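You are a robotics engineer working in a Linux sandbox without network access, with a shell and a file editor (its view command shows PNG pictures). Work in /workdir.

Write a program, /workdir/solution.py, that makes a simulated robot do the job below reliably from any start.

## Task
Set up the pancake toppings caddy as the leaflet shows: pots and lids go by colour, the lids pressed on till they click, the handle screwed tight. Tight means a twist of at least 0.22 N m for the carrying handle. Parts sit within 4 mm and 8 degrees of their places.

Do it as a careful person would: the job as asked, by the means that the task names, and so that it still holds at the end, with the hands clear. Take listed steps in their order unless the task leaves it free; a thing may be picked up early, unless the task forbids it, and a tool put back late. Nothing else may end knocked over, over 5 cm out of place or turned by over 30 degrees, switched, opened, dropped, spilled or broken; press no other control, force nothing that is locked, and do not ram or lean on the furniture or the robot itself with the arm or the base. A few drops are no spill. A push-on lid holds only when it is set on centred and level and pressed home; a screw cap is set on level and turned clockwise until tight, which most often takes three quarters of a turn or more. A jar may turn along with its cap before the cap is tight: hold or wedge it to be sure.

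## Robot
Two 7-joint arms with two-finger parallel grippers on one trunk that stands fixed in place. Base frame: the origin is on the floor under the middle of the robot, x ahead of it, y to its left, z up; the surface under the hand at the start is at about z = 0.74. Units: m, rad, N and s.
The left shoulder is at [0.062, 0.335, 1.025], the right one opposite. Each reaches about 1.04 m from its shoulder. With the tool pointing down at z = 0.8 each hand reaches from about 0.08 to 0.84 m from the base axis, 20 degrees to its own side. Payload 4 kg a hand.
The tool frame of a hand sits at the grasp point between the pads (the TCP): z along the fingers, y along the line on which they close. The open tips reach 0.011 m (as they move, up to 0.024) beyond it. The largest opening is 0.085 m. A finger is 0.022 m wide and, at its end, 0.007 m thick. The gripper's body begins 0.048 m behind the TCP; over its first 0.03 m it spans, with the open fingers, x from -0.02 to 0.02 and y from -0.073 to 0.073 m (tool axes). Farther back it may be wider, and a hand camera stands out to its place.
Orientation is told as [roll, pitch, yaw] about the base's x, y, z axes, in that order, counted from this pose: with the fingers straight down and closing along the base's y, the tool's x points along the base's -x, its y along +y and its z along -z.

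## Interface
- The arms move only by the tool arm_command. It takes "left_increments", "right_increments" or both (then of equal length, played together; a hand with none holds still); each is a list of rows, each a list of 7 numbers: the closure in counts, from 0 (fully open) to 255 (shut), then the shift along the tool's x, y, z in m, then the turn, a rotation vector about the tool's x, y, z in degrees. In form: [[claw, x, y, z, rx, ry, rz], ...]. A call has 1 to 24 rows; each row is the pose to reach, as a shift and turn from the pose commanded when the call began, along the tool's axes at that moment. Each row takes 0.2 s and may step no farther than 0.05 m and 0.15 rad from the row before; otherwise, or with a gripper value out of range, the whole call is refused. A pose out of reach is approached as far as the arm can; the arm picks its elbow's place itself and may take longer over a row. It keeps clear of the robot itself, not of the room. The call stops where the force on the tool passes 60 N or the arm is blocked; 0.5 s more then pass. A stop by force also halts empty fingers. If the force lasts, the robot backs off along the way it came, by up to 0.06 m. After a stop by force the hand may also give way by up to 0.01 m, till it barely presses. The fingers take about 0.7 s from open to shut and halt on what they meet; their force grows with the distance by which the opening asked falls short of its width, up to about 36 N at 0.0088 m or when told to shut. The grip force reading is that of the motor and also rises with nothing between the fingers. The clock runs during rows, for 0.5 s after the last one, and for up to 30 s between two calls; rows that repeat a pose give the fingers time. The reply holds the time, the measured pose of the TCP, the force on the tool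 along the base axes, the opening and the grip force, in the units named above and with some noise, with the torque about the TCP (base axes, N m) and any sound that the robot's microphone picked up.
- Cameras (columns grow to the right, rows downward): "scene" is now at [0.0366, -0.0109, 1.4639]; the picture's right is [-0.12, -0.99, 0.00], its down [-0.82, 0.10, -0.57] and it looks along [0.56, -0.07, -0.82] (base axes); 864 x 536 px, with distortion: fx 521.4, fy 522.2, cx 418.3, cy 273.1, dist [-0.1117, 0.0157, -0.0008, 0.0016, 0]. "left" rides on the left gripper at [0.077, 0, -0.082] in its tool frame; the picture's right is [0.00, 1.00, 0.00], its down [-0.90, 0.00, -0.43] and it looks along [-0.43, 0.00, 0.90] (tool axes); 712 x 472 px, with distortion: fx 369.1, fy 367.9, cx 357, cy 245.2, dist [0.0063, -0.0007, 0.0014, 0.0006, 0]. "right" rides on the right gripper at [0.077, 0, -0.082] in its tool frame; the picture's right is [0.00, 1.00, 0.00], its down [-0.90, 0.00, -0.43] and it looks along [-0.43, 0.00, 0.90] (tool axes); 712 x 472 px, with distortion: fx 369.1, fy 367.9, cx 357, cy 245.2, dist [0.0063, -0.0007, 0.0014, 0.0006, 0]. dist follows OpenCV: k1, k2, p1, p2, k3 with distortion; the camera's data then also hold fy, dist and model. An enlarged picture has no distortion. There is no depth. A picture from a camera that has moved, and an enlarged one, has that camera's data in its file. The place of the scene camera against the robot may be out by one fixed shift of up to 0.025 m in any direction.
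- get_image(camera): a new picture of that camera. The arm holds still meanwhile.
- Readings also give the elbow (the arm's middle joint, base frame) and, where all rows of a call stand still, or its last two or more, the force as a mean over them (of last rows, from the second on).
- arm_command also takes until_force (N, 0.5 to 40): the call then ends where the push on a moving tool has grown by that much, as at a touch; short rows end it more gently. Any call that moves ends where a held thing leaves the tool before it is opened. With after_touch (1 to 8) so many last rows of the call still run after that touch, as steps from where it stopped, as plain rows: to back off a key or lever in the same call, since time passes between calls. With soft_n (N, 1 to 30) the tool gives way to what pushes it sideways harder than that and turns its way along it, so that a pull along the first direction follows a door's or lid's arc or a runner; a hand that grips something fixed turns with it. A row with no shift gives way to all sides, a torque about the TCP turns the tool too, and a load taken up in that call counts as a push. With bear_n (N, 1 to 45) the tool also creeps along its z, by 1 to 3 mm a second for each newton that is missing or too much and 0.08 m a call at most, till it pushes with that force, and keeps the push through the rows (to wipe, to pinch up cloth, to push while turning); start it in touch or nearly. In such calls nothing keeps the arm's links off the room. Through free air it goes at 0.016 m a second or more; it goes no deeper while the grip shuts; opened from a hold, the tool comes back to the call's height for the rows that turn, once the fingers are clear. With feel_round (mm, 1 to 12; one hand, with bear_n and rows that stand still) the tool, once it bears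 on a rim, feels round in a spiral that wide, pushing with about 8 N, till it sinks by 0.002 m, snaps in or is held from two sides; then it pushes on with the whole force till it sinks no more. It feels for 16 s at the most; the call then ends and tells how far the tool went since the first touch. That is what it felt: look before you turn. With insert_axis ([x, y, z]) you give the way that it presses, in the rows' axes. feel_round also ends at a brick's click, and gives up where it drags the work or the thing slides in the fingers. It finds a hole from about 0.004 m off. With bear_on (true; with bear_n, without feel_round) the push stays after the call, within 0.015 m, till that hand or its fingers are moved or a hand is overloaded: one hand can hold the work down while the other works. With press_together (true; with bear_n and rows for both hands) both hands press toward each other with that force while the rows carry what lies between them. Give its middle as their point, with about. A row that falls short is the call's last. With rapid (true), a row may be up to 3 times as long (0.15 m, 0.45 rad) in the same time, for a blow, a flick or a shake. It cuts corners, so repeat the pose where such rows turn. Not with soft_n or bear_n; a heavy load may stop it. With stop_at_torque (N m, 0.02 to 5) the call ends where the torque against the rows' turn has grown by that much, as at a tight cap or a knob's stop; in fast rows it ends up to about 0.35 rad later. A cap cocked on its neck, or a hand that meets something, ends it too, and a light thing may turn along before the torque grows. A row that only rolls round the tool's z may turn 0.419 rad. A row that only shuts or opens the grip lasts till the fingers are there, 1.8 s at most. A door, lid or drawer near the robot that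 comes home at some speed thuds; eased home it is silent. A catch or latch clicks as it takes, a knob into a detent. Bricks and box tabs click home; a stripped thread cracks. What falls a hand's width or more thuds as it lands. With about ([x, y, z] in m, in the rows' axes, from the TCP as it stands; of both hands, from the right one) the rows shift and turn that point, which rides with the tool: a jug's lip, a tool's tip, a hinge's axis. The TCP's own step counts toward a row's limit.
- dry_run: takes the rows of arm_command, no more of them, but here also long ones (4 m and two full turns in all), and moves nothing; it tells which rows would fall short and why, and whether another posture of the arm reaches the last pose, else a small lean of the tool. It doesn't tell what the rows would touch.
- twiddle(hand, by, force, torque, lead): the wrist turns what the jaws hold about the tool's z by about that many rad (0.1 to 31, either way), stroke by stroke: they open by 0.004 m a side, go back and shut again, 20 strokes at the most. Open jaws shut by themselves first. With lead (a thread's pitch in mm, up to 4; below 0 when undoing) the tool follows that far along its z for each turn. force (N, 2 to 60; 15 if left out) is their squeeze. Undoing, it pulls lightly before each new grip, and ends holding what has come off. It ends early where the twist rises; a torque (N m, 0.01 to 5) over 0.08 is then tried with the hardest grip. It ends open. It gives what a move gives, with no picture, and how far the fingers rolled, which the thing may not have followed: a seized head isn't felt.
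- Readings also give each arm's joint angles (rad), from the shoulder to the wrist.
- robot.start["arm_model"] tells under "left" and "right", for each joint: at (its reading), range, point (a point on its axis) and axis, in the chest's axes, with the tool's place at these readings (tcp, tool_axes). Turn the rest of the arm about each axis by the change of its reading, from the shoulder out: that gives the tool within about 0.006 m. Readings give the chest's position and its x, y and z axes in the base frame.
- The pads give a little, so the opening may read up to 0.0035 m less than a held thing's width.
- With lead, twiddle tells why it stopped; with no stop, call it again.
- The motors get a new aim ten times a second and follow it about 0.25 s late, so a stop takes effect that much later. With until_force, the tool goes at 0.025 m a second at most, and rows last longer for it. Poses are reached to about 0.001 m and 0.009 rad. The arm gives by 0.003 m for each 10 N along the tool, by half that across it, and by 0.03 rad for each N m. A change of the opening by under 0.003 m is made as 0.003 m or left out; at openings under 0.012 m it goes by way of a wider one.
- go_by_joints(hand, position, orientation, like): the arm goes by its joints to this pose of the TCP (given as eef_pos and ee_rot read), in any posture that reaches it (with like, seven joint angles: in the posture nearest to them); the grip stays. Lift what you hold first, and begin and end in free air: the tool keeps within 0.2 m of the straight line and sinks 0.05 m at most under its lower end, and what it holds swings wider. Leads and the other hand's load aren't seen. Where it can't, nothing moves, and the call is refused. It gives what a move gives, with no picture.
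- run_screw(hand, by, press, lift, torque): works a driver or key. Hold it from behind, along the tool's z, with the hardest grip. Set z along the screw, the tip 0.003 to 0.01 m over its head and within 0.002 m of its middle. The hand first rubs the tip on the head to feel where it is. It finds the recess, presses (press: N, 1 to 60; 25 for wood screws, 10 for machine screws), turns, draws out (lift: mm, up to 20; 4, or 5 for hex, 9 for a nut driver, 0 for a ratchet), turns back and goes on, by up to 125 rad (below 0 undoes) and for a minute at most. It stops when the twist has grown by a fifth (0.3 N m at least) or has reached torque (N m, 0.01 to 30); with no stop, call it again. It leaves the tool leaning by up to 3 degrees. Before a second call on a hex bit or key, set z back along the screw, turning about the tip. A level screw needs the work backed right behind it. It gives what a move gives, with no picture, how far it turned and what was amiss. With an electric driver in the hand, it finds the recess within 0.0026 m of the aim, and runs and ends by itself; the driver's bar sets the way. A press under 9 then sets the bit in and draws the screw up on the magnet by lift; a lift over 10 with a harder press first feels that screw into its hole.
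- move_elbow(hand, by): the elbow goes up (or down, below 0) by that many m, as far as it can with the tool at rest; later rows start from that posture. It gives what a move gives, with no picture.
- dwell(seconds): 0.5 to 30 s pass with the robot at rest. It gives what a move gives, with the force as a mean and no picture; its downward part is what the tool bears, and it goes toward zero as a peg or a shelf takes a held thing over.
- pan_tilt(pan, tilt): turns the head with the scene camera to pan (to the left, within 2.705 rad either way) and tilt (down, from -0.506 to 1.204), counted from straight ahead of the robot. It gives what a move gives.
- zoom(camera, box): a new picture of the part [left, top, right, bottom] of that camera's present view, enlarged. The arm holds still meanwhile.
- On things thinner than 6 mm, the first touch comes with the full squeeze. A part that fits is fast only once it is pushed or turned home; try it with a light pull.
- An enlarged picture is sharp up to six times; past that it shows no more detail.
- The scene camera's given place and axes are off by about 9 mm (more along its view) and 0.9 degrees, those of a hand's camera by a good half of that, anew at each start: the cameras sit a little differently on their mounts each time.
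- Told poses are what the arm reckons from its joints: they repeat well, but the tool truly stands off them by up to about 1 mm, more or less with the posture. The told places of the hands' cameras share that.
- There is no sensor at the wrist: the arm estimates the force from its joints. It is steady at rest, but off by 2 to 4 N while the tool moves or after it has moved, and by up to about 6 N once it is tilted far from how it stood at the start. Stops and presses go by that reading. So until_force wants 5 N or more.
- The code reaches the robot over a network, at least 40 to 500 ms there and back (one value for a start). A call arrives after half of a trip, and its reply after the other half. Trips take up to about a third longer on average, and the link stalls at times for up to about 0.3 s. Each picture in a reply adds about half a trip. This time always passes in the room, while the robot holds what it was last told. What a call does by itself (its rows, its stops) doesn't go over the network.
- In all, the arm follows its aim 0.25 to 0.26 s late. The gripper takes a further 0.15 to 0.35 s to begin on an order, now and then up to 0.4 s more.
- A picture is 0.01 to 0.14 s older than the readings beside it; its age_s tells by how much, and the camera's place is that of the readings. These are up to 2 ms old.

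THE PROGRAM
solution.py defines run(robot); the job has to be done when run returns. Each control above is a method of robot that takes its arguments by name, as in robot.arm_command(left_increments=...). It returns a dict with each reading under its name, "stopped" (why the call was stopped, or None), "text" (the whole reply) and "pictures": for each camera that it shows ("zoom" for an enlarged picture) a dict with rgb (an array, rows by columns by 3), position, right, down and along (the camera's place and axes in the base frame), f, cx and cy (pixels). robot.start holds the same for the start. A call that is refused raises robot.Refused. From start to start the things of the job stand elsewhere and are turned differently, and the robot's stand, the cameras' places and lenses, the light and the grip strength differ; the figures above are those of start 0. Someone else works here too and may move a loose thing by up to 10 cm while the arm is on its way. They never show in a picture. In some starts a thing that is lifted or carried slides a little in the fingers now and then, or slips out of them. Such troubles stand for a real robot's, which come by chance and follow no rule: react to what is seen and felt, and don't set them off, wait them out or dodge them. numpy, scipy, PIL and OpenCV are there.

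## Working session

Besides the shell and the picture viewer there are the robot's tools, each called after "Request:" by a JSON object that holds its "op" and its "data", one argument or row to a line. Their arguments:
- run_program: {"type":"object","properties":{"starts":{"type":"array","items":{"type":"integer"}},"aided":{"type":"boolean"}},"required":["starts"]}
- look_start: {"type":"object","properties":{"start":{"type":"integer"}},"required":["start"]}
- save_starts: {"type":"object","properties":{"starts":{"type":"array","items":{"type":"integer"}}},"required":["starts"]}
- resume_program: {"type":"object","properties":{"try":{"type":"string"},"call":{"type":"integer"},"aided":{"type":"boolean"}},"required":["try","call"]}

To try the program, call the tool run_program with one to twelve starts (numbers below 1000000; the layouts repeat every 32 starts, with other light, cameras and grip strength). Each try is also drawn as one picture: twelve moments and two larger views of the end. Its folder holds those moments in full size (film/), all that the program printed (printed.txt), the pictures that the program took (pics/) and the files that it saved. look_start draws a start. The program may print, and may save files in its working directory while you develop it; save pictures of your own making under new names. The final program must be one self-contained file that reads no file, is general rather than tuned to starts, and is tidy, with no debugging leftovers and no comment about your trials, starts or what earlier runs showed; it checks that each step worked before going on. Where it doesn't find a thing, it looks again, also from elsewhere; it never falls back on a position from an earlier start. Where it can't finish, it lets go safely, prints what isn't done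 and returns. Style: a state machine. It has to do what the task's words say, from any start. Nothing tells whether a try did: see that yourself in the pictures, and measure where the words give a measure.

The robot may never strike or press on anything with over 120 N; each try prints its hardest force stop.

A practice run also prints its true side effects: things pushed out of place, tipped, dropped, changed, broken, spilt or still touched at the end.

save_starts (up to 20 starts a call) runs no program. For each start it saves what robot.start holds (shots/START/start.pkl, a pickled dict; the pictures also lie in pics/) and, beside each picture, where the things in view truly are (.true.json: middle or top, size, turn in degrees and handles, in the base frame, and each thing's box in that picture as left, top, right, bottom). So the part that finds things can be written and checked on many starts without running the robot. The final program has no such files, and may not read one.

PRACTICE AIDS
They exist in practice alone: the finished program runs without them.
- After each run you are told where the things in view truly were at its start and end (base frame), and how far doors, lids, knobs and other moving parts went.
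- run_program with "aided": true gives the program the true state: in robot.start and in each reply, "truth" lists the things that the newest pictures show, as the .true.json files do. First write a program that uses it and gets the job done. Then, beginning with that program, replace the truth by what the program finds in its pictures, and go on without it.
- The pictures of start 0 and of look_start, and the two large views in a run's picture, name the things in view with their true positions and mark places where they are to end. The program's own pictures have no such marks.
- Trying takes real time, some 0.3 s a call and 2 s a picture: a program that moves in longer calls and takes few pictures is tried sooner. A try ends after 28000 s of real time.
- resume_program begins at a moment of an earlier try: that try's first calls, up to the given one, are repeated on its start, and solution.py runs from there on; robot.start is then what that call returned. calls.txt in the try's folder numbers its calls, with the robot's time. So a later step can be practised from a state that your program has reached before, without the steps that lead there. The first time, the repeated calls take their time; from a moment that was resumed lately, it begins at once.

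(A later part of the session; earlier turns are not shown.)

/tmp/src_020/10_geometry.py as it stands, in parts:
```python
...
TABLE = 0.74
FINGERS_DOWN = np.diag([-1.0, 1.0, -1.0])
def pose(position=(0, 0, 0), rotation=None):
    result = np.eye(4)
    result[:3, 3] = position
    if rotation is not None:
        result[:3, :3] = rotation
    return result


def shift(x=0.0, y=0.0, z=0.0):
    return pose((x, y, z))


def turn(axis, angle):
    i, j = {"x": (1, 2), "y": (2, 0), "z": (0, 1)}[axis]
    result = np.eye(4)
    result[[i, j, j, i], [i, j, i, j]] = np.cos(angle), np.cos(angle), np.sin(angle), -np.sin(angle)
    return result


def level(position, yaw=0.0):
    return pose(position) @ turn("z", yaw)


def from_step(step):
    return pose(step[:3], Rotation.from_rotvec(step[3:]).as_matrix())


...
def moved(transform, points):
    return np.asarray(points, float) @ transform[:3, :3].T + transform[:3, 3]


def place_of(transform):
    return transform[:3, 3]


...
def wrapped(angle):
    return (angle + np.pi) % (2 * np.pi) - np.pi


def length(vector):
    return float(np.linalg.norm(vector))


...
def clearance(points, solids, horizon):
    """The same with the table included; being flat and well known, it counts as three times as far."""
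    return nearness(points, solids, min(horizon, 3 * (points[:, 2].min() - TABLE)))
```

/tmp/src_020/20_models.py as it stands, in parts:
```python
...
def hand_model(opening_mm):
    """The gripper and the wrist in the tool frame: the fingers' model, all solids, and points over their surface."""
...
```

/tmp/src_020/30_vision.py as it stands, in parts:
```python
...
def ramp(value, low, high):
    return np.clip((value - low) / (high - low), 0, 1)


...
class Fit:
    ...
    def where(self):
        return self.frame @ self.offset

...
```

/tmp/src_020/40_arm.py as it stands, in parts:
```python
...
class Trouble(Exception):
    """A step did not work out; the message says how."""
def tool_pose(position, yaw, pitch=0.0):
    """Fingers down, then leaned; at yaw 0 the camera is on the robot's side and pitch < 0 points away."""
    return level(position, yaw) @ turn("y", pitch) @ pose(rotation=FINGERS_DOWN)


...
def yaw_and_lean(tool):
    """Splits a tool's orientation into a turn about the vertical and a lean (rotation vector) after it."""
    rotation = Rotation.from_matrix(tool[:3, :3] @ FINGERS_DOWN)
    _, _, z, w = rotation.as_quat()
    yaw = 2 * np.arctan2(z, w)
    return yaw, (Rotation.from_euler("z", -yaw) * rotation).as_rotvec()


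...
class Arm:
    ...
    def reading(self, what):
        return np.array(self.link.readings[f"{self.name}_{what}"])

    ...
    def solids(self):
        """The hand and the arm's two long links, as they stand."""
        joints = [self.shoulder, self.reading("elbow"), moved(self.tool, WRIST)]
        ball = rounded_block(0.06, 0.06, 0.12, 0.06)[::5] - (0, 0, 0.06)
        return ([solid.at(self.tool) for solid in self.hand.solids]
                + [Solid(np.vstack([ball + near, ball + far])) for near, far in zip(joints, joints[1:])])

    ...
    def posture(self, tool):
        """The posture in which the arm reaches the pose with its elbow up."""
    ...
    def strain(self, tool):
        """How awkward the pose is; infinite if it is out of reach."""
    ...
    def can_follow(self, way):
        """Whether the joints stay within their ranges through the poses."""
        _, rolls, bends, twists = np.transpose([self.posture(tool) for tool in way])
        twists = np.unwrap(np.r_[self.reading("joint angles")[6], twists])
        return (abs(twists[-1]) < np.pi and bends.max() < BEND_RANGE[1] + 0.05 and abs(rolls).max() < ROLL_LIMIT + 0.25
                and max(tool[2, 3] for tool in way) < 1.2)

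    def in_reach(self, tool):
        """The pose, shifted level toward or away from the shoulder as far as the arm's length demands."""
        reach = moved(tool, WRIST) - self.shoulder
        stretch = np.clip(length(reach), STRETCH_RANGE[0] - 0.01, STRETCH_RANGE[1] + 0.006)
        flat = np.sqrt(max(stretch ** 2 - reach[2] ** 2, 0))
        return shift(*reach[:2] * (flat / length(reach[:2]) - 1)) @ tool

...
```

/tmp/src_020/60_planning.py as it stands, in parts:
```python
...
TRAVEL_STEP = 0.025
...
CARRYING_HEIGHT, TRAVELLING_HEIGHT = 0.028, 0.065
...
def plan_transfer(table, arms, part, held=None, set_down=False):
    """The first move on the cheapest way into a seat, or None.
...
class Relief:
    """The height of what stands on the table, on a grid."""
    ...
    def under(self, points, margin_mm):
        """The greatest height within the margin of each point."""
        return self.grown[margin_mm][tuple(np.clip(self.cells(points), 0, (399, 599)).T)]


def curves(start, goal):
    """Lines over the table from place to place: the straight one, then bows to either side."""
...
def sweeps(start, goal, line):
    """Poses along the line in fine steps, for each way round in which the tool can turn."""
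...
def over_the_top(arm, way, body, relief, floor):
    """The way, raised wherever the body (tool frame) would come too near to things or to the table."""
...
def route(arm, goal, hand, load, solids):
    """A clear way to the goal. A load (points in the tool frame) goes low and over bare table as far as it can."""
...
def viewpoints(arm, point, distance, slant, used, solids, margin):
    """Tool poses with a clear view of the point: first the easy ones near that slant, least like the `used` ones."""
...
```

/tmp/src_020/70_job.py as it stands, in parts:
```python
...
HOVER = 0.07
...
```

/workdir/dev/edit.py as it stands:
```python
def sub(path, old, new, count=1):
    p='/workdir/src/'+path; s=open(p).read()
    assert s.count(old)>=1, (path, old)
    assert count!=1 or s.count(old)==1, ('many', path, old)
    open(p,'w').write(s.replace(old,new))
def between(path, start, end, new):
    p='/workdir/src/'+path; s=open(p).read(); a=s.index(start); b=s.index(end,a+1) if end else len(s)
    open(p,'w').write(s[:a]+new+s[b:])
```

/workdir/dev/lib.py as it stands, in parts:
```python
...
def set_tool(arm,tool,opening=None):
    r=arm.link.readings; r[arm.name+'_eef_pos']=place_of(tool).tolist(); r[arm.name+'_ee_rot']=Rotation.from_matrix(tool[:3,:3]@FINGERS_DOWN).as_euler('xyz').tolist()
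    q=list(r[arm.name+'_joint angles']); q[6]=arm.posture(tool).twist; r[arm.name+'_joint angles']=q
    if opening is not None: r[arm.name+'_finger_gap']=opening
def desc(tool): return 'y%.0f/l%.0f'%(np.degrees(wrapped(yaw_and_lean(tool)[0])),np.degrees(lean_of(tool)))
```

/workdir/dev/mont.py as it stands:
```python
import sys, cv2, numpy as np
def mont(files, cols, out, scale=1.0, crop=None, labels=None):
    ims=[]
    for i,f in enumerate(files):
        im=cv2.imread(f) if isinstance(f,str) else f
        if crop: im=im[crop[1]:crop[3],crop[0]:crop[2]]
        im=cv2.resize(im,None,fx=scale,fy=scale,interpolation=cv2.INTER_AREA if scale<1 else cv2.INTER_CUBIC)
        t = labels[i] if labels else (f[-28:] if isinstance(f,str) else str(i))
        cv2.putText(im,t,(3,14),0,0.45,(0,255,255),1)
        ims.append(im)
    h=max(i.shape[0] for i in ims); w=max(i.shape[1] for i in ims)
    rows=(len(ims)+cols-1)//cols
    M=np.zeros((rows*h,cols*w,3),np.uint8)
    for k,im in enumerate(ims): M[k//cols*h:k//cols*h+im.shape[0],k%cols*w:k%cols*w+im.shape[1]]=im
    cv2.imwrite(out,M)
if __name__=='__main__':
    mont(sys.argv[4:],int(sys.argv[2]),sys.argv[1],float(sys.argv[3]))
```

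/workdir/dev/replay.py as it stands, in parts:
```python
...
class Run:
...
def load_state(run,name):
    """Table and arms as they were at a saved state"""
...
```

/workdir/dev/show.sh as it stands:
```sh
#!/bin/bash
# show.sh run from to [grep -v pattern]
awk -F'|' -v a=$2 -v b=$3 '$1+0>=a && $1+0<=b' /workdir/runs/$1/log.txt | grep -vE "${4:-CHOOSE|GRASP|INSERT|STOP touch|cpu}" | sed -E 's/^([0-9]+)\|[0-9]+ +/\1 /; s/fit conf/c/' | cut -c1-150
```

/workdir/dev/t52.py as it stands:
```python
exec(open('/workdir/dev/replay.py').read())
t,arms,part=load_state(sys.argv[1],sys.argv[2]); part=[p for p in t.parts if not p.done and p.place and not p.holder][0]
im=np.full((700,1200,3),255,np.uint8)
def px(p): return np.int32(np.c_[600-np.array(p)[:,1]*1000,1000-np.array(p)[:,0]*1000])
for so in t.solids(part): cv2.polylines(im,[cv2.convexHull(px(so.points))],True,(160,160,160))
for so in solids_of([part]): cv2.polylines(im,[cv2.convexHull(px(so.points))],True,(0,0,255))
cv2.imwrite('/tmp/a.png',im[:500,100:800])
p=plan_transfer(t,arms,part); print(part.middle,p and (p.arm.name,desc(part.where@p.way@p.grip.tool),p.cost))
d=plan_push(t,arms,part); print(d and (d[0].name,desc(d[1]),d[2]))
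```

```bash
cd /workdir; cat dev/lib.py | head -70; cat > dev/t60.py <<'EOF'
exec(open('/workdir/dev/replay.py').read())
R=Run('021_start37')
t,arms,part=load_state('021_start37','141_recover')
p=plan_transfer(t,arms,part); a=p.arm
print(a.name,p.cost,p.grip.width)
tool,g=R.tool(141,'right'); set_tool(a,tool)
a.link.readings['right_joint angles']=R.calls[140][2]['right_joint angles']
print('start',desc(tool),a.posture(tool),a.reading('joint angles'))
gp=part.where@p.way@p.grip.tool; goal=a.in_reach(shift(z=HOVER)@gp)
print('goal',desc(goal),a.posture(goal),a.posture(gp))
hand=hand_model(48).skin; relief=Relief(t.solids())
for line in list(curves(place_of(tool),place_of(goal)))[:6]:
    for way in sweeps(tool,goal,line):
        way=over_the_top(a,way,hand,relief,TRAVELLING_HEIGHT)
        _,ro,be,tw=np.transpose([a.posture(x) for x in way]); tw=np.unwrap(np.r_[a.reading('joint angles')[6],tw])
        print(len(way),'tw %.2f bend %.2f roll %.2f z %.2f'%(tw[-1],be.max(),abs(ro).max(),max(x[2,3] for x in way)), 'end z',way[-1][2,3])
EOF
python3 dev/t60.py
```

```text
import pickle,glob,json,sys,os
sys.path.insert(0,'/workdir/dev')
from mont import mont
for _f in sorted(glob.glob('/workdir/src/*.py')): exec(compile(open(_f).read(),_f,'exec'))
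from scipy.optimize import least_squares
np.set_printoptions(precision=4,suppress=True,linewidth=200)
def yaw_of(w): return bearing(w[:2,0])
def pic(r): return list(r['pictures'].values())[0]
def bgr(v,g=170): return np.clip(v.rgb*g,0,255).astype(np.uint8)[...,::-1].copy()
def draw(v,items,reach=0.002,k=2,crop=None,g=170):
    im=cv2.resize(bgr(v,g),None,fx=k,fy=k,interpolation=cv2.INTER_CUBIC); allp=[]
    for outlines,where in items:
        t=trace(v,outlines,where,reach); pp=v.project(moved(where,t.points)); allp+=list(pp)
        for a,b,f in zip(pp,t.pixels,t.found):
            if f: cv2.circle(im,tuple(((b+0.5)*k*16-8).astype(int)),16,(0,255,0),-1,cv2.LINE_AA,4)
            cv2.circle(im,tuple(((a+0.5)*k*16-8).astype(int)),12,(255,0,255) if f else (0,0,255),-1,cv2.LINE_AA,4)
    if crop and allp:
        lo=np.maximum(np.min(allp,0)-crop,0)*k; hi=(np.max(allp,0)+crop)*k; im=im[int(lo[1]):int(hi[1]),int(lo[0]):int(hi[0])]
    return im
def paramfit(make,x0,views,reaches=(0.004,0.002,0.001,0.001)):
    """make(x)->(outlines,where); coordinate fit by distance of found pixels to hulls"""
    x=np.array(x0,float)
    for reach in reaches:
        ol,w=make(x); obs=[]
        for v in views:
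            for i,o in enumerate(ol):
                if o.colour is None: continue
                sub=[p if j==i else p._replace(colour=None) for j,p in enumerate(ol)]
                t=trace(v,sub,w,reach); obs.append((v,i,t.pixels[t.found]))
        def res(x):
            ol,w=make(x); out=[]
            for v,i,px in obs:
                if len(px)==0: continue
                c,_=v.hull(moved(w,ol[i].points)); n,_=outward_normals(c)
                out.append((px@n.T-np.sum(c*n,1)).max(1)*apart(v.frame,w)/v.focal[0]*1000)
            return np.concatenate(out+[(x-np.array(x0))*30])
        s=least_squares(res,x,loss='cauchy',f_scale=reach*300,x_scale=0.001,diff_step=None,jac='3-point' if 0 else (lambda x: np.array([(res(x+e)-res(x-e))/2e-4 for e in np.eye(len(x))*1e-4]).T),max_nfev=8); x=s.x
    print('n',len(s.fun),'mad mm',np.median(np.abs(s.fun)))
    return x
def toolpose(r,h): return pose(r[h+'_eef_pos'],Rotation.from_euler('xyz',r[h+'_ee_rot']).as_matrix()@FINGERS_DOWN)
def rectify(v,where,lo,hi,z,res=0.00025,axes=(0,1,2),grid=0.01,g=170):
    xs=np.arange(lo[0],hi[0],res); ys=np.arange(hi[1],lo[1],-res); X,Y=np.meshgrid(xs,ys)
    P=np.zeros(X.shape+(3,)); P[...,axes[0]]=X; P[...,axes[1]]=Y; P[...,axes[2]]=z
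    px=v.project(moved(where,P)).astype(np.float32)
    im=np.clip(cv2.remap(v.rgb,px[...,0],px[...,1],cv2.INTER_CUBIC)*g,0,255).astype(np.uint8)[...,::-1].copy()
    if grid:
        o=im.copy()
        for x in np.arange(np.ceil(lo[0]/grid),hi[0]/grid)*grid:
            u=int(round((x-lo[0])/res)); cv2.line(o,(u,0),(u,len(ys)),(255,255,0),1); cv2.putText(im,f'{x*1000:.0f}',(u+1,len(ys)-3),0,0.35,(0,0,255),1)
        for y in np.arange(np.ceil(lo[1]/grid),hi[1]/grid)*grid:
            u=int(round((hi[1]-y)/res)); cv2.line(o,(0,u),(len(xs),u),(255,255,0),1); cv2.putText(im,f'{y*1000:.0f}',(0,u-1),0,0.35,(0,0,255),1)
        im=cv2.addWeighted(im,0.7,o,0.3,0)
    return im
NAMES={'red':'cranberry','green':'chives','yellow':'apple sauce','blue':'sour cream'}
def truth_of(lst):
    truth={}
    for t in lst: truth.setdefault(t['name'],[]).append(level(t['centre'][:2]+[t['foot_top_z'][0]],np.radians(t['yaw'])))
    return truth
def survey(s,calibrate=True):
    d=f'/workdir/runs/00{5 if 1<=s<=8 else 6}_start{s}'
    r=pickle.load(open(d+'/scene.pkl','rb')); p=pic(r); cam=Camera(p,told_frame(p)); v=View(p,cam,told_frame(p),[]); T=truth_of(r['truth'])
    zp=json.load(open(d+'/pics/006_zoom.json')); zp['rgb']=cv2.imread(d+'/pics/006_zoom.png')[...,::-1]; z=View(zp,cam,told_frame(zp),[])
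    if calibrate:
        th=[(LIDS[c],T[c+' pot lid'][0]) for c in NAMES if c+' pot lid' in T]+[(DECK,T['caddy deck'][0])]+[(ICE_PACK,w) for w in T['ice pack']]
        fits=[]
        for m,w in th:
            g=Fit(m,w,np.array([.03,.03,.001,0,0,.03*(not m.round)])).refine([v],.035)
            if g.support>0.5: f=Fit(m,w,np.zeros(6)); f.traces=g.traces; fits.append(f)
        adjust(fits,0.04,cam)
    return v,z,T
right 10.311957364036719 0.036
start y80/l43 Posture(stretch=0.6620141109046718, roll=np.float64(0.8781354167858226), bend=np.float64(0.8826815924304267), twist=np.float64(-1.5713656015641342)) [ 0.283  1.168 -0.15   0.873 -0.707  0.846 -1.651]
goal y-23/l22 Posture(stretch=0.6982905000644324, roll=np.float64(-0.15500047924657612), bend=np.float64(1.0182007669813822), twist=np.float64(1.987095223837481)) Posture(stretch=0.6901904525516894, roll=np.float64(-0.1712848608378982), bend=np.float64(0.8802948460598813), twist=np.float64(1.9591969995964282))
19 tw -4.30 bend 1.02 roll 0.87 z 0.85 end z 0.8532760077046189
40 tw 1.99 bend 2.03 roll 0.88 z 0.85 end z 0.8532760077046189
19 tw -4.30 bend 1.02 roll 0.87 z 0.85 end z 0.8532760077046189
40 tw 1.99 bend 2.03 roll 0.88 z 0.85 end z 0.8532760077046189
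19 tw -4.30 bend 1.02 roll 0.87 z 0.86 end z 0.8551217701379665
40 tw 1.99 bend 2.03 roll 0.88 z 0.85 end z 0.8532760077046189
19 tw -4.30 bend 1.02 roll 0.89 z 0.85 end z 0.8532760077046189
40 tw 1.99 bend 2.02 roll 0.88 z 0.85 end z 0.8532760077046189
19 tw -4.29 bend 1.10 roll 0.87 z 0.88 end z 0.8579957272951015
40 tw 1.99 bend 2.03 roll 0.88 z 0.85 end z 0.8532760077046189
19 tw -4.30 bend 1.02 roll 0.97 z 0.85 end z 0.8532760077046189
40 tw 1.99 bend 2.02 roll 0.88 z 0.85 end z 0.8532760077046189
```

```bash
cd /workdir; cat > /tmp/e.py <<'EOF'
exec(open('/workdir/dev/edit.py').read())
between('60_planning.py','def sweeps(','def over_the_top(','''def sweeps(start, goal, line, rolling):
    """Poses along the line, for each way round in which the tool can turn: about the vertical, or `rolling` about its axis."""
    (first_yaw, first_lean), (last_yaw, last_lean) = yaw_and_lean(start), yaw_and_lean(goal)
    run = np.r_[0, np.cumsum(np.linalg.norm(np.diff(line, axis=0), axis=1) + 1e-9)]
    short = wrapped(last_yaw - first_yaw)

    def pose_at(share, swing):
        x, y = (np.interp(share * run[-1], run, column) for column in line.T)
        lean = (moved(turn("z", -rolling * swing * share), first_lean) * (1 - share)
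                + moved(turn("z", rolling * swing * (1 - share)), last_lean) * share)
        return (level((x, y, start[2, 3] * (1 - share) + goal[2, 3] * share), first_yaw + swing * share)
                @ from_step(np.r_[0, 0, 0, lean]) @ pose(rotation=FINGERS_DOWN))

    for swing in (short, short - np.copysign(2 * np.pi, short)):
        count = 2 + int(max(run[-1] / TRAVEL_STEP, (abs(swing) + length(last_lean - first_lean)) / 0.13))
        yield [pose_at(share, swing) for share in np.linspace(0, 1, count)]


''')
between('60_planning.py','def route(','def viewpoints(','''def route(arm, goal, hand, load, solids):
    """A clear way to the goal. A load (points in the tool frame) goes low and over bare table as far as it can."""
    start, relief, body = arm.tool, Relief(solids), np.vstack([hand, load])

    def clear_ways(rolling):
        for line in curves(place_of(start), place_of(goal)):
            for way in sweeps(start, goal, line, rolling):
                if len(load):
                    way[1:-1] = [shift(z=TABLE - moved(tool, body)[:, 2].min()) @ tool for tool in way[1:-1]]
                way = over_the_top(arm, way, body, relief, CARRYING_HEIGHT if len(load) else TRAVELLING_HEIGHT)
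                if arm.can_follow(way):
                    yield way + [goal]

    def risk(way):
        return sum(0.3 + 25 * (points[:, 2].min() - TABLE) + 1.5 * (relief.under(points, 36).max() > TABLE + 0.002)
                   + 3 * ramp(points[:, 0].mean(), 0.38, 0.30) for points in (moved(tool, load) for tool in way))

    for ways in map(clear_ways, (False, True)):
        if way := min(ways, key=risk, default=None) if len(load) else next(ways, None):
            return way
    raise Trouble(f"no clear way for the {arm.name} hand")


''')
EOF
python3 /tmp/e.py; sed -n '70,120p' dev/lib.py | cut -c1-220; cat > dev/t61.py <<'EOF'
exec(open('/workdir/dev/replay.py').read())
import time
t,arms,part=load_state('021_start37','141_recover')
rng=np.random.default_rng(0); solids=t.solids(); hand=hand_model(48).skin
def rnd(a):
    while True:
        x=tool_pose((rng.uniform(.33,.88),rng.uniform(-.55,.5),rng.uniform(.8,1.0)),rng.uniform(-np.pi,np.pi),rng.uniform(-1,1))@turn('z',rng.choice([0,0,rng.uniform(-3,3)]))
        if a.strain(x)<np.inf and clearance(moved(x,hand),solids,0.02)>=0.02: return x
bad=0; t0=time.time(); N=200
for i in range(N):
    a=arms[i%2]; s=rnd(a) if i%5 else a.home; g=rnd(a) if i%5!=1 else a.home; set_tool(a,s)
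    try: route(a,g,hand,np.zeros((0,3)),solids)
    except Trouble: bad+=1; print(i,a.name,s[:3,3],desc(s),np.round(a.posture(s),2),g[:3,3],desc(g),np.round(a.posture(g),2))
print(bad,N,time.time()-t0)
EOF
python3 dev/t61.py
```

```text
    return v,z,T
class FakeRobot:
    class Refused(Exception): pass
    def __init__(s,n): s.start=pickle.load(open(f'/workdir/shots/{n}/start.pkl','rb'))
def truth_table(s):
    """Table filled from truth (handle, leaflet from the pictures)"""
    v,z,T=survey(s); t=Table()
    t.put(t.cooler,T['marble cooler'][0]); t.put(t.deck,T['caddy deck'][0])
    sp=T['topping spoon']; r=sp[0].copy(); r[:3,3]=np.mean([place_of(w) for w in sp],0); r[2,3]=TABLE; t.put(t.rack,r)
    for p,w in zip(t.parts[:2],T['ice pack']): t.put(p,w)
    for p in t.parts:
        c=p.name.split()[0]
        if p.name.endswith('pot'): t.put(p,T[NAMES[c]+' pot'][0])
        if p.name.endswith('lid'): t.put(p,T[c+' pot lid'][0])
    t.put(t.leaflet,t.candidates(t.leaflet,[v])[0].where)
    t.put(t.parts[3],pickle.load(open('/workdir/dev/handles.pkl','rb'))[s])
    return t,v,z,T

def set_tool(arm,tool,opening=None):
    r=arm.link.readings; r[arm.name+'_eef_pos']=place_of(tool).tolist(); r[arm.name+'_ee_rot']=Rotation.from_matrix(tool[:3,:3]@FINGERS_DOWN).as_euler('xyz').tolist()
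    q=list(r[arm.name+'_joint angles']); q[6]=arm.posture(tool).twist; r[arm.name+'_joint angles']=q
    if opening is not None: r[arm.name+'_finger_gap']=opening
def desc(tool): return 'y%.0f/l%.0f'%(np.degrees(wrapped(yaw_and_lean(tool)[0])),np.degrees(lean_of(tool)))
0 200 14.068909645080566
```

```bash
cd /workdir; grep -n "spoon" runs/019_start3/log.txt | head -3; grep -nE "TROUBLE|DROP|drop" runs/019_start3/log.txt | cut -c1-140; echo; grep -nE "TROUBLE|DROP|drop" runs/019_start7/log.txt | cut -c1-140; ls runs/019_start3/*choose.pkl | tail -30 | tr '\n' ' '
```

```text
4:4|9   cand spoon rack None 0.88/113@(742.8 365.2) 0.72/112@(744.8 319.4) 0.72/112@(744.7 319.3)
24:29|85   fit conf spoon rack 0.98/95 (5.5 -3.6 -0.0)0.3d 
104:159|338   fit conf spoon rack 0.98/101 (-0.1 -0.0 -0.0)0.1d 
99:153|323 DROPPED handle 17/40 (545.4 285.1 781.7)
100:153|323 TROUBLE practice drop
307:524|1114 DROPPED spoon 27/31 (549.6 107.5 827.5)
308:524|1114 TROUBLE practice drop
339:594|1374 TROUBLE it is no longer between the fingers
388:692|1635 DROPPED spoon 13/34 (517.2 159.4 768.0)
389:692|1635 TROUBLE practice drop
454:820|1976 DROPPED spoon 24/26 (599.5 -132.7 827.5)
455:820|1976 TROUBLE practice drop
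467:842|2057 TROUBLE no grip gets it to its place
479:862|2166 TROUBLE no grip gets it to its place
491:882|2275 TROUBLE no grip gets it to its place
503:902|2387 TROUBLE no grip gets it to its place

243:398|743 DROPPED spoon 17/19 (517.6 59.0 827.5)
244:398|743 TROUBLE practice drop
291:485|1013 TROUBLE the fingers shut to 5 mm
338:574|1207 DROPPED spoon 21/33 (390.7 140.9 768.0)
339:574|1207 TROUBLE practice drop
378:650|1495 TROUBLE it stopped 18 mm above its place
404:676|1552 TROUBLE it stopped 23 mm above its place
424:736|1833 TROUBLE the spoon is not where it was
460:824|2233 TROUBLE it does not stand in its hole
runs/019_start3/state_102_choose.pkl runs/019_start3/state_129_choose.pkl runs/019_start3/state_180_choose.pkl runs/019_start3/state_213_choose.pkl runs/019_start3/state_240_choose.pkl runs/019_start3/state_264_choose.pkl runs/019_start3/state_285_choose.pkl runs/019_start3/state_306_choose.pkl runs/019_start3/state_331_choose.pkl runs/019_start3/state_363_choose.pkl runs/019_start3/state_38_choose.pkl runs/019_start3/state_397_choose.pkl runs/019_start3/state_426_choose.pkl runs/019_start3/state_452_choose.pkl runs/019_start3/state_481_choose.pkl runs/019_start3/state_511_choose.pkl runs/019_start3/state_542_choose.pkl runs/019_start3/state_577_choose.pkl runs/019_start3/state_610_choose.pkl runs/019_start3/state_646_choose.pkl runs/019_start3/state_674_choose.pkl runs/019_start3/state_69_choose.pkl runs/019_start3/state_711_choose.pkl runs/019_start3/state_749_choose.pkl runs/019_start3/state_776_choose.pkl runs/019_start3/state_807_choose.pkl runs/019_start3/state_841_choose.pkl runs/019_start3/state_861_choose.pkl runs/019_start3/state_881_choose.pkl runs/019_start3/state_901_choose.pkl 
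```

```bash
cd /workdir; dev/show.sh 019_start3 524 600 'CHOOSE|GRASP|cpu|c leaflet' | head -50; echo ......; dev/show.sh 019_start3 820 843 'CHOOSE|GRASP|cpu|c leaflet'; python3 dev/t52.py 019_start3 841_choose
```

```text
524 DROPPED spoon 27/31 (549.6 107.5 827.5)
524 TROUBLE practice drop
524 RECOVER spoon 
526 SURVEY spoon 
528 c leaflet 0.89/178 (0.2 0.2 0.0)0.1d 
528 c spoon rack 0.99/108 (0.0 1.8 -0.0)0.3d 
528 c deck 0.86/118 (0.9 0.3 -0.0)0.0d T(0.3 -0.2 -0.5)-0.3d
528 cand spoon None 0.84/44@(329.8 -562.1)C(-250.1 -612.8 -69.7) tilt 90/0 z75 0.77/44@(395.3 -560.8) 0.68/44@(358.3 -562.4)
535 exam spoon 0.2 (565.0 70.0) True (602.1 124.9 745.4) C(-0.9 -1.1 -0.6) tilt 90/90 z6
542 exam spoon 0.06 (602.1 124.9) True (602.2 124.3 745.4) C(-0.8 -1.7 -0.6) tilt 90/90 z6
543 APPROACH spoon right cost 27.3 w11 yaw 140 lean 32 final False from (602.2 124.3 745.4) to (328.8 160.0 745.4)
553 exam spoon 0.06 (602.2 124.3) True (602.9 125.4 745.4) C(-0.1 -0.6 -0.6) tilt 90/90 z6
555 c spoon 0.96/120 (0.7 -0.5 -0.0)0.2d C(0.7 -1.0 -0.6) tilt 90/90 z6
562 c spoon 0.73/150 (-0.5 -0.5 -0.0)0.1d C(0.2 -1.4 -0.6) tilt 90/90 z6
562 c spoon 0.84/270 (0.4 0.4 -0.0)0.2d C(0.5 -1.2 -0.6) tilt 90/90 z6
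565 CARRY spoon held (0.4 0.0 0.3)0.0d gap 10.6
567 hold C(0.9 0.5 0.1) tilt 90/90 z24
572 INSERT spoon 
573 arm_command STOP touch  
575 lean sank 0.0 h -0.1
575 RELEASE spoon at (0.1 0.5 -0.1)0.3d F[0.3 0.3 0.5]
578 APPROACH spoon left cost 15.7 w11 yaw -180 lean 43 final False from (390.0 160.0 745.4) to (747.0 386.4 748.0)
586 exam spoon 0.06 (390.0 160.0) True (388.4 159.8 745.4) C(-0.6 -0.2 0.4) tilt 90/90 z5
588 c spoon 0.66/102 (-2.2 -0.4 -0.0)0.3d C(-2.8 -0.3 0.4) tilt 90/90 z5
594 c spoon 0.21/72 (1.9 -0.8 -0.0)1.8d C(-58.0 -50.1 -0.6) tilt 90/90 z6
594 TROUBLE it is no longer between the fingers
594 RECOVER spoon 
596 SURVEY spoon 
598 c leaflet 0.89/178 (-0.0 -0.1 0.0)0.0d 
598 c spoon rack 0.99/108 (0.0 -0.1 -0.0)0.0d 
598 c deck 0.86/117 (-0.1 -0.2 -0.0)0.1d T(0.2 -0.4 -0.5)-0.2d
598 cand spoon None 0.76/45@(405.4 -561.8)C(-296.8 -613.7 -69.8) tilt 90/0 z75 0.74/43@(422.5 -560.2) 0.73/44@(393.0 -561.7)
......
820 DROPPED spoon 24/26 (599.5 -132.7 827.5)
820 TROUBLE practice drop
820 RECOVER spoon 
822 SURVEY spoon 
825 c leaflet 0.83/178 (-0.0 -0.1 0.0)0.0d 
825 c spoon rack 0.99/115 (-0.4 1.5 -0.0)0.3d 
825 c deck 0.86/115 (0.5 0.2 -0.0)0.2d T(0.2 -0.4 -0.5)-0.1d
825 cand spoon None 0.97/36@(609.2 -172.3)C(0.2 -0.1 -0.5) tilt 87/90 z6 0.77/44@(539.3 -153.1) 0.77/44@(399.6 -561.2)
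832 exam spoon 0.2 (602.5 -128.2) True (549.2 -155.9 745.4) C(-0.8 0.1 -0.6) tilt 90/90 z6
841 exam spoon 0.06 (549.2 -155.9) True (548.9 -155.6 745.4) C(-1.1 0.4 -0.6) tilt 90/90 z6
842 PUSH spoon 
842 TROUBLE no grip gets it to its place
842 RECOVER spoon 
842 SURVEY spoon 
[ 0.5489 -0.1556  0.7454] None
None
```

View /tmp/a.png

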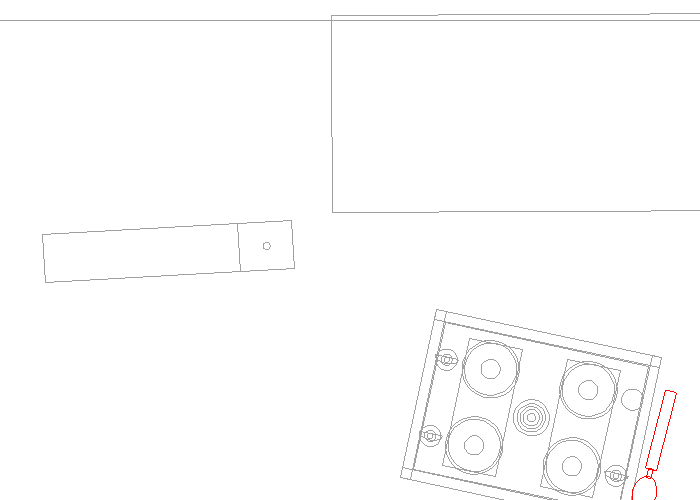

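```bash
cd /workdir; ls dev | tr '\n' ' '; dev/show.sh 019_start7 398 900 'CHOOSE|GRASP|cpu|c leaflet|cand|INSERT|RECOVER|SURVEY' | cut -c1-135 | head -120; cat dev/resume.py 2>/dev/null
```

```text
base.py build.sh cal.py colors.py coolers.pkl debug.py drop.py drops.py edit.py exp1.py exp2.py exp3.py gather.py handles.pkl joints.py lib.py mont.py mounts.pkl mounts2.pkl mounts3.pkl mover.py replay.py short.py show.sh slides.py spoons.pkl spyaw.py t1.py t10.py t11.py t12.py t13.py t14.py t15.py t16.py t17.py t18.py t19.py t2.py t20.py t21.py t22.py t23.py t24.py t25.py t26.py t27.py t28.py t29.py t3.py t30.py t31.py t32.py t33.py t34.py t35.py t36.py t37.py t38.py t39.py t4.py t40.py t41.py t42.py t43.py t44.py t45.py t46.py t47.py t48.py t49.py t5.py t50.py t51.py t52.py t53.py t6.py t60.py t61.py t7.py t8.py t9.py 398 DROPPED spoon 17/19 (517.6 59.0 827.5)
398 TROUBLE practice drop
402 c leaflet 0.89/183 (0.1 -0.0 0.0)0.0d 
402 c spoon rack 0.99/116 (0.9 1.5 -0.0)0.0d 
402 c deck 0.91/170 (-0.1 -0.1 0.0)0.1d T(0.3 -0.7 -0.5)-0.3d
409 exam spoon 0.2 (518.4 59.7) True (597.5 89.7 745.4) C(-1.5 -0.3 -0.6) tilt 90/90 z6
416 exam spoon 0.06 (597.5 89.7) True (597.6 89.4 745.4) C(-1.4 -0.6 -0.6) tilt 90/90 z6
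417 APPROACH spoon left cost 21.6 w11 yaw -153 lean 0 final False from (597.6 89.4 745.4) to (690.6 133.0 745.4)
423 exam spoon 0.06 (597.6 89.4) True (597.8 89.6 745.4) C(-1.2 -0.4 -0.6) tilt 90/90 z6
425 c spoon 0.76/121 (-2.5 -1.6 0.0)0.4d C(-3.9 -1.6 -0.6) tilt 90/90 z6
428 c spoon 0.85/172 (-1.8 -0.6 -0.0)0.4d C(-5.5 -2.6 -0.6) tilt 90/90 z6
428 c spoon 0.81/293 (0.4 0.2 -0.0)0.1d C(-5.1 -2.3 -0.6) tilt 90/90 z6
431 CARRY spoon held (-1.1 0.0 -0.1)0.0d gap 10.9
433 hold C(-2.6 -4.9 0.2) tilt 90/90 z25
439 arm_command STOP touch  
441 lean sank -0.1 h -0.3
441 RELEASE spoon at (-0.5 -0.1 -0.3)0.3d F[-3.7 -0.4  2.2]
444 APPROACH spoon left cost 14.6 w11 yaw -120 lean 31 final False from (660.0 80.0 745.4) to (699.2 293.7 748.0)
451 exam spoon 0.06 (660.0 80.0) True (661.9 83.8 745.4) C(-0.1 -1.2 0.4) tilt 90/90 z5
453 c spoon 0.78/117 (-0.9 -0.9 -0.0)0.1d C(-0.9 -2.1 0.4) tilt 90/90 z5
456 c spoon 0.83/163 (-0.7 -0.5 -0.0)0.3d C(-1.3 -2.8 0.4) tilt 90/90 z5
456 c spoon 0.82/279 (0.5 0.7 -0.0)0.2d C(-1.0 -2.0 0.4) tilt 90/90 z5
459 CARRY spoon held (0.0 0.0 0.3)0.0d gap 10.9
462 hold T(0.6 -0.5 1.1)-12.4d
462 c spoon rack 0.97/174 (-0.3 -0.6 0.0)0.0d 
468 arm_command STOP touch  
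470 lean sank 0.4 h 1.3
470 RELEASE spoon at (0.6 0.1 1.3)0.5d F[ 0.1 -1.9 -0.1]
476 c spoon rack 0.78/494 (-0.5 -1.0 0.0)0.1d 
476 spin True -18.2 true [-18.0]
477 APPROACH spoon left cost 10.9 w11 yaw 72 lean 35 final False from (698.5 292.2 809.3) to (698.5 292.2 748.0)
480 c spoon rack 0.90/196 (0.4 1.3 0.0)0.1d 
484 c spoon rack 0.77/236 (-0.3 -0.0 0.0)0.0d 
484 c spoon rack 0.90/432 (0.1 0.0 0.0)0.1d 
485 TROUBLE the fingers shut to 5 mm
489 c leaflet 0.87/183 (0.1 0.1 0.0)0.0d 
489 c spoon rack 0.99/116 (0.5 0.1 -0.0)0.3d 
489 c deck 0.91/170 (-0.1 -0.0 0.0)0.0d T(0.2 -0.7 -0.5)-0.3d
496 exam spoon 0.2 (692.7 275.2) True (699.4 292.3 823.1) T(0.2 -2.3 13.9)60.6d
502 exam spoon 0.06 (699.4 292.3) True (700.3 293.9 825.5) T(-0.7 -1.6 16.4)-20.5d
503 APPROACH spoon left cost 1.5 w11 yaw -90 lean 0 final True from (699.1 343.6 809.3) to (517.6 58.8 754.0)
506 c spoon rack 0.89/316 (-0.6 -1.0 0.0)0.3d 
513 c spoon rack 0.92/206 (0.2 -1.0 0.0)0.1d 
513 c spoon rack 0.89/521 (-0.1 0.2 0.0)0.0d 
516 CARRY spoon held (-0.7 0.0 0.2)0.0d gap 10.9
518 hold T(-0.5 -1.4 0.6)-0.2d
518 c deck 0.93/167 (-0.5 -0.4 0.0)0.0d T(-0.3 -1.1 -0.5)-0.3d
520 arm_command STOP touch  
522 lean sank 0.0 h -0.3
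522 RELEASE spoon at (0.0 0.7 -0.3)0.4d F[-2.8  0.   1.3]
528 c deck 0.91/415 (-0.0 -0.2 0.0)0.0d T(-0.3 -1.3 -0.5)-0.3d
528 spin True -153.4 true [-153.0]
529 APPROACH spoon left cost 1.7 w11 yaw -90 lean 0 final True from (698.8 391.7 809.3) to (552.1 -11.5 754.0)
531 c spoon rack 0.81/350 (-0.1 0.7 0.0)0.0d 
538 c spoon rack 0.86/254 (-0.0 -0.1 0.0)0.0d 
538 c spoon rack 0.81/603 (0.0 0.0 0.0)0.0d 
541 CARRY spoon held (-0.3 0.0 -0.0)0.0d gap 10.9
543 hold T(-0.3 -0.7 0.5)0.6d
543 c deck 0.98/154 (0.0 0.2 0.0)0.0d T(-0.3 -1.1 -0.5)-0.3d
549 arm_command STOP touch  
551 lean sank 0.0 h 0.1
551 RELEASE spoon at (0.5 -0.5 0.1)0.2d F[-1.7 -0.8  1.9]
557 c deck 0.94/462 (0.2 0.0 0.0)0.1d T(-0.1 -1.1 -0.5)-0.3d
557 spin True -153.3 true [-153.0]
558 APPROACH spoon left cost 2.0 w11 yaw -90 lean 0 final True from (698.9 442.3 809.3) to (347.5 -27.0 754.0)
560 c spoon rack 0.86/266 (-0.0 0.4 0.0)0.1d 
567 c spoon rack 0.89/177 (0.4 -0.7 0.0)0.0d 
567 c spoon rack 0.83/442 (-0.2 0.0 0.0)0.0d 
570 CARRY spoon held (-1.9 0.0 -0.2)0.0d gap 10.9
574 DROPPED spoon 21/33 (390.7 140.9 768.0)
574 TROUBLE practice drop
579 c leaflet 0.88/183 (-0.4 -0.1 0.0)0.3d 
579 c spoon rack 0.99/125 (0.6 1.6 -0.0)0.2d 
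579 c deck 0.91/169 (0.4 0.4 0.0)0.1d T(0.3 -0.7 -0.5)-0.3d
586 exam spoon 0.2 (382.5 106.6) True (352.5 120.2 745.4) C(-0.5 -0.8 -0.6) tilt 90/90 z6
593 exam spoon 0.06 (352.5 120.2) True (352.3 120.7 745.4) C(-0.7 -0.3 -0.6) tilt 90/90 z6
600 exam spoon 0.2 (382.5 106.6) True (435.0 73.2 752.6) C(82.0 -47.8 6.6) tilt 91/90 z6
607 exam spoon 0.06 (435.0 73.2) True (377.3 40.9 745.4) C(24.3 -80.1 -0.6) tilt 90/90 z6
608 APPROACH spoon left cost 14.7 w11 yaw -111 lean 31 final False from (352.3 120.7 745.4) to (698.8 293.7 748.0)
614 exam spoon 0.06 (352.3 120.7) True (352.6 120.5 745.4) C(-0.4 -0.5 -0.6) tilt 90/90 z6
617 c spoon 0.96/117 (-0.9 -0.3 -0.0)0.1d C(-1.2 -0.9 -0.6) tilt 90/90 z6
624 c spoon 0.94/173 (0.3 -0.2 -0.0)0.1d C(-1.0 -1.0 -0.6) tilt 90/90 z6
624 c spoon 0.95/290 (-0.2 -0.0 -0.0)0.0d C(-1.1 -1.0 -0.6) tilt 90/90 z6
627 CARRY spoon held (-0.2 0.0 0.2)0.0d gap 10.9
630 hold T(-0.3 -0.2 0.8)8.4d
630 c spoon rack 0.95/243 (1.2 -1.6 0.0)1.2d 
632 hold T(-0.5 -0.5 0.7)8.9d
632 c spoon rack 0.95/241 (0.5 -0.3 0.0)0.4d 
637 arm_command STOP touch  
639 lean sank 0.2 h 23.0
640 hold T(-0.0 -0.2 1.0)9.0d
641 arm_command     [0.0018, 0.001, -0.0038] chest 
642 arm_command STOP touch  
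644 lean sank 0.2 h 18.6
645 SLID (-2.4 -1.3 -4.4)1.4d
645 hold T(-0.2 -2.1 1.0)13.7d
646 arm_command     [-0.0014, 0.003, -0.0043] chest
647 arm_command STOP touch  
649 lean sank 0.1 h 17.8
650 hold C(-0.1 -0.1 -4.0) tilt 1/6 z91
650 TROUBLE it stopped 18 mm above its place
651 CARRY spoon held (0.0 0.0 0.0)0.0d gap 10.9
653 hold T(-0.2 -0.2 -4.0)12.1d
653 c spoon rack 0.31/249 (5.3 -8.3 -0.0)0.4d 
654 fit meas spoon rack 0.02/185 (-5.1 -0.1 -0.0)0.2d 
656 SLID (-2.5 0.8 -5.7)3.3d
656 hold T(-2.5 -4.0 1.8)11.3d
656 c spoon rack 0.95/245 (1.9 -0.6 0.0)1.1d 
658 hold T(0.5 -0.6 1.2)11.8d
658 c spoon rack 0.95/243 (2.5 1.5 0.0)1.2d 
663 arm_command STOP touch  
665 lean sank 0.9 h 61.6
666 hold T(0.4 -0.7 0.6)11.1d
667 arm_command STOP stopped in row 2 (left hand): it sank and bears again, or is held from two sides; the commanded pose is now the me
668 arm_command STOP touch  
670 lean sank 0.2 h 22.4
671 SLID (1.6 1.3 -4.6)4.8d
671 hold T(-3.1 -5.0 1.1)10.6d
672 arm_command     [-0.0009, 0.0026, -0.0039] ches
673 arm_command STOP touch  
```

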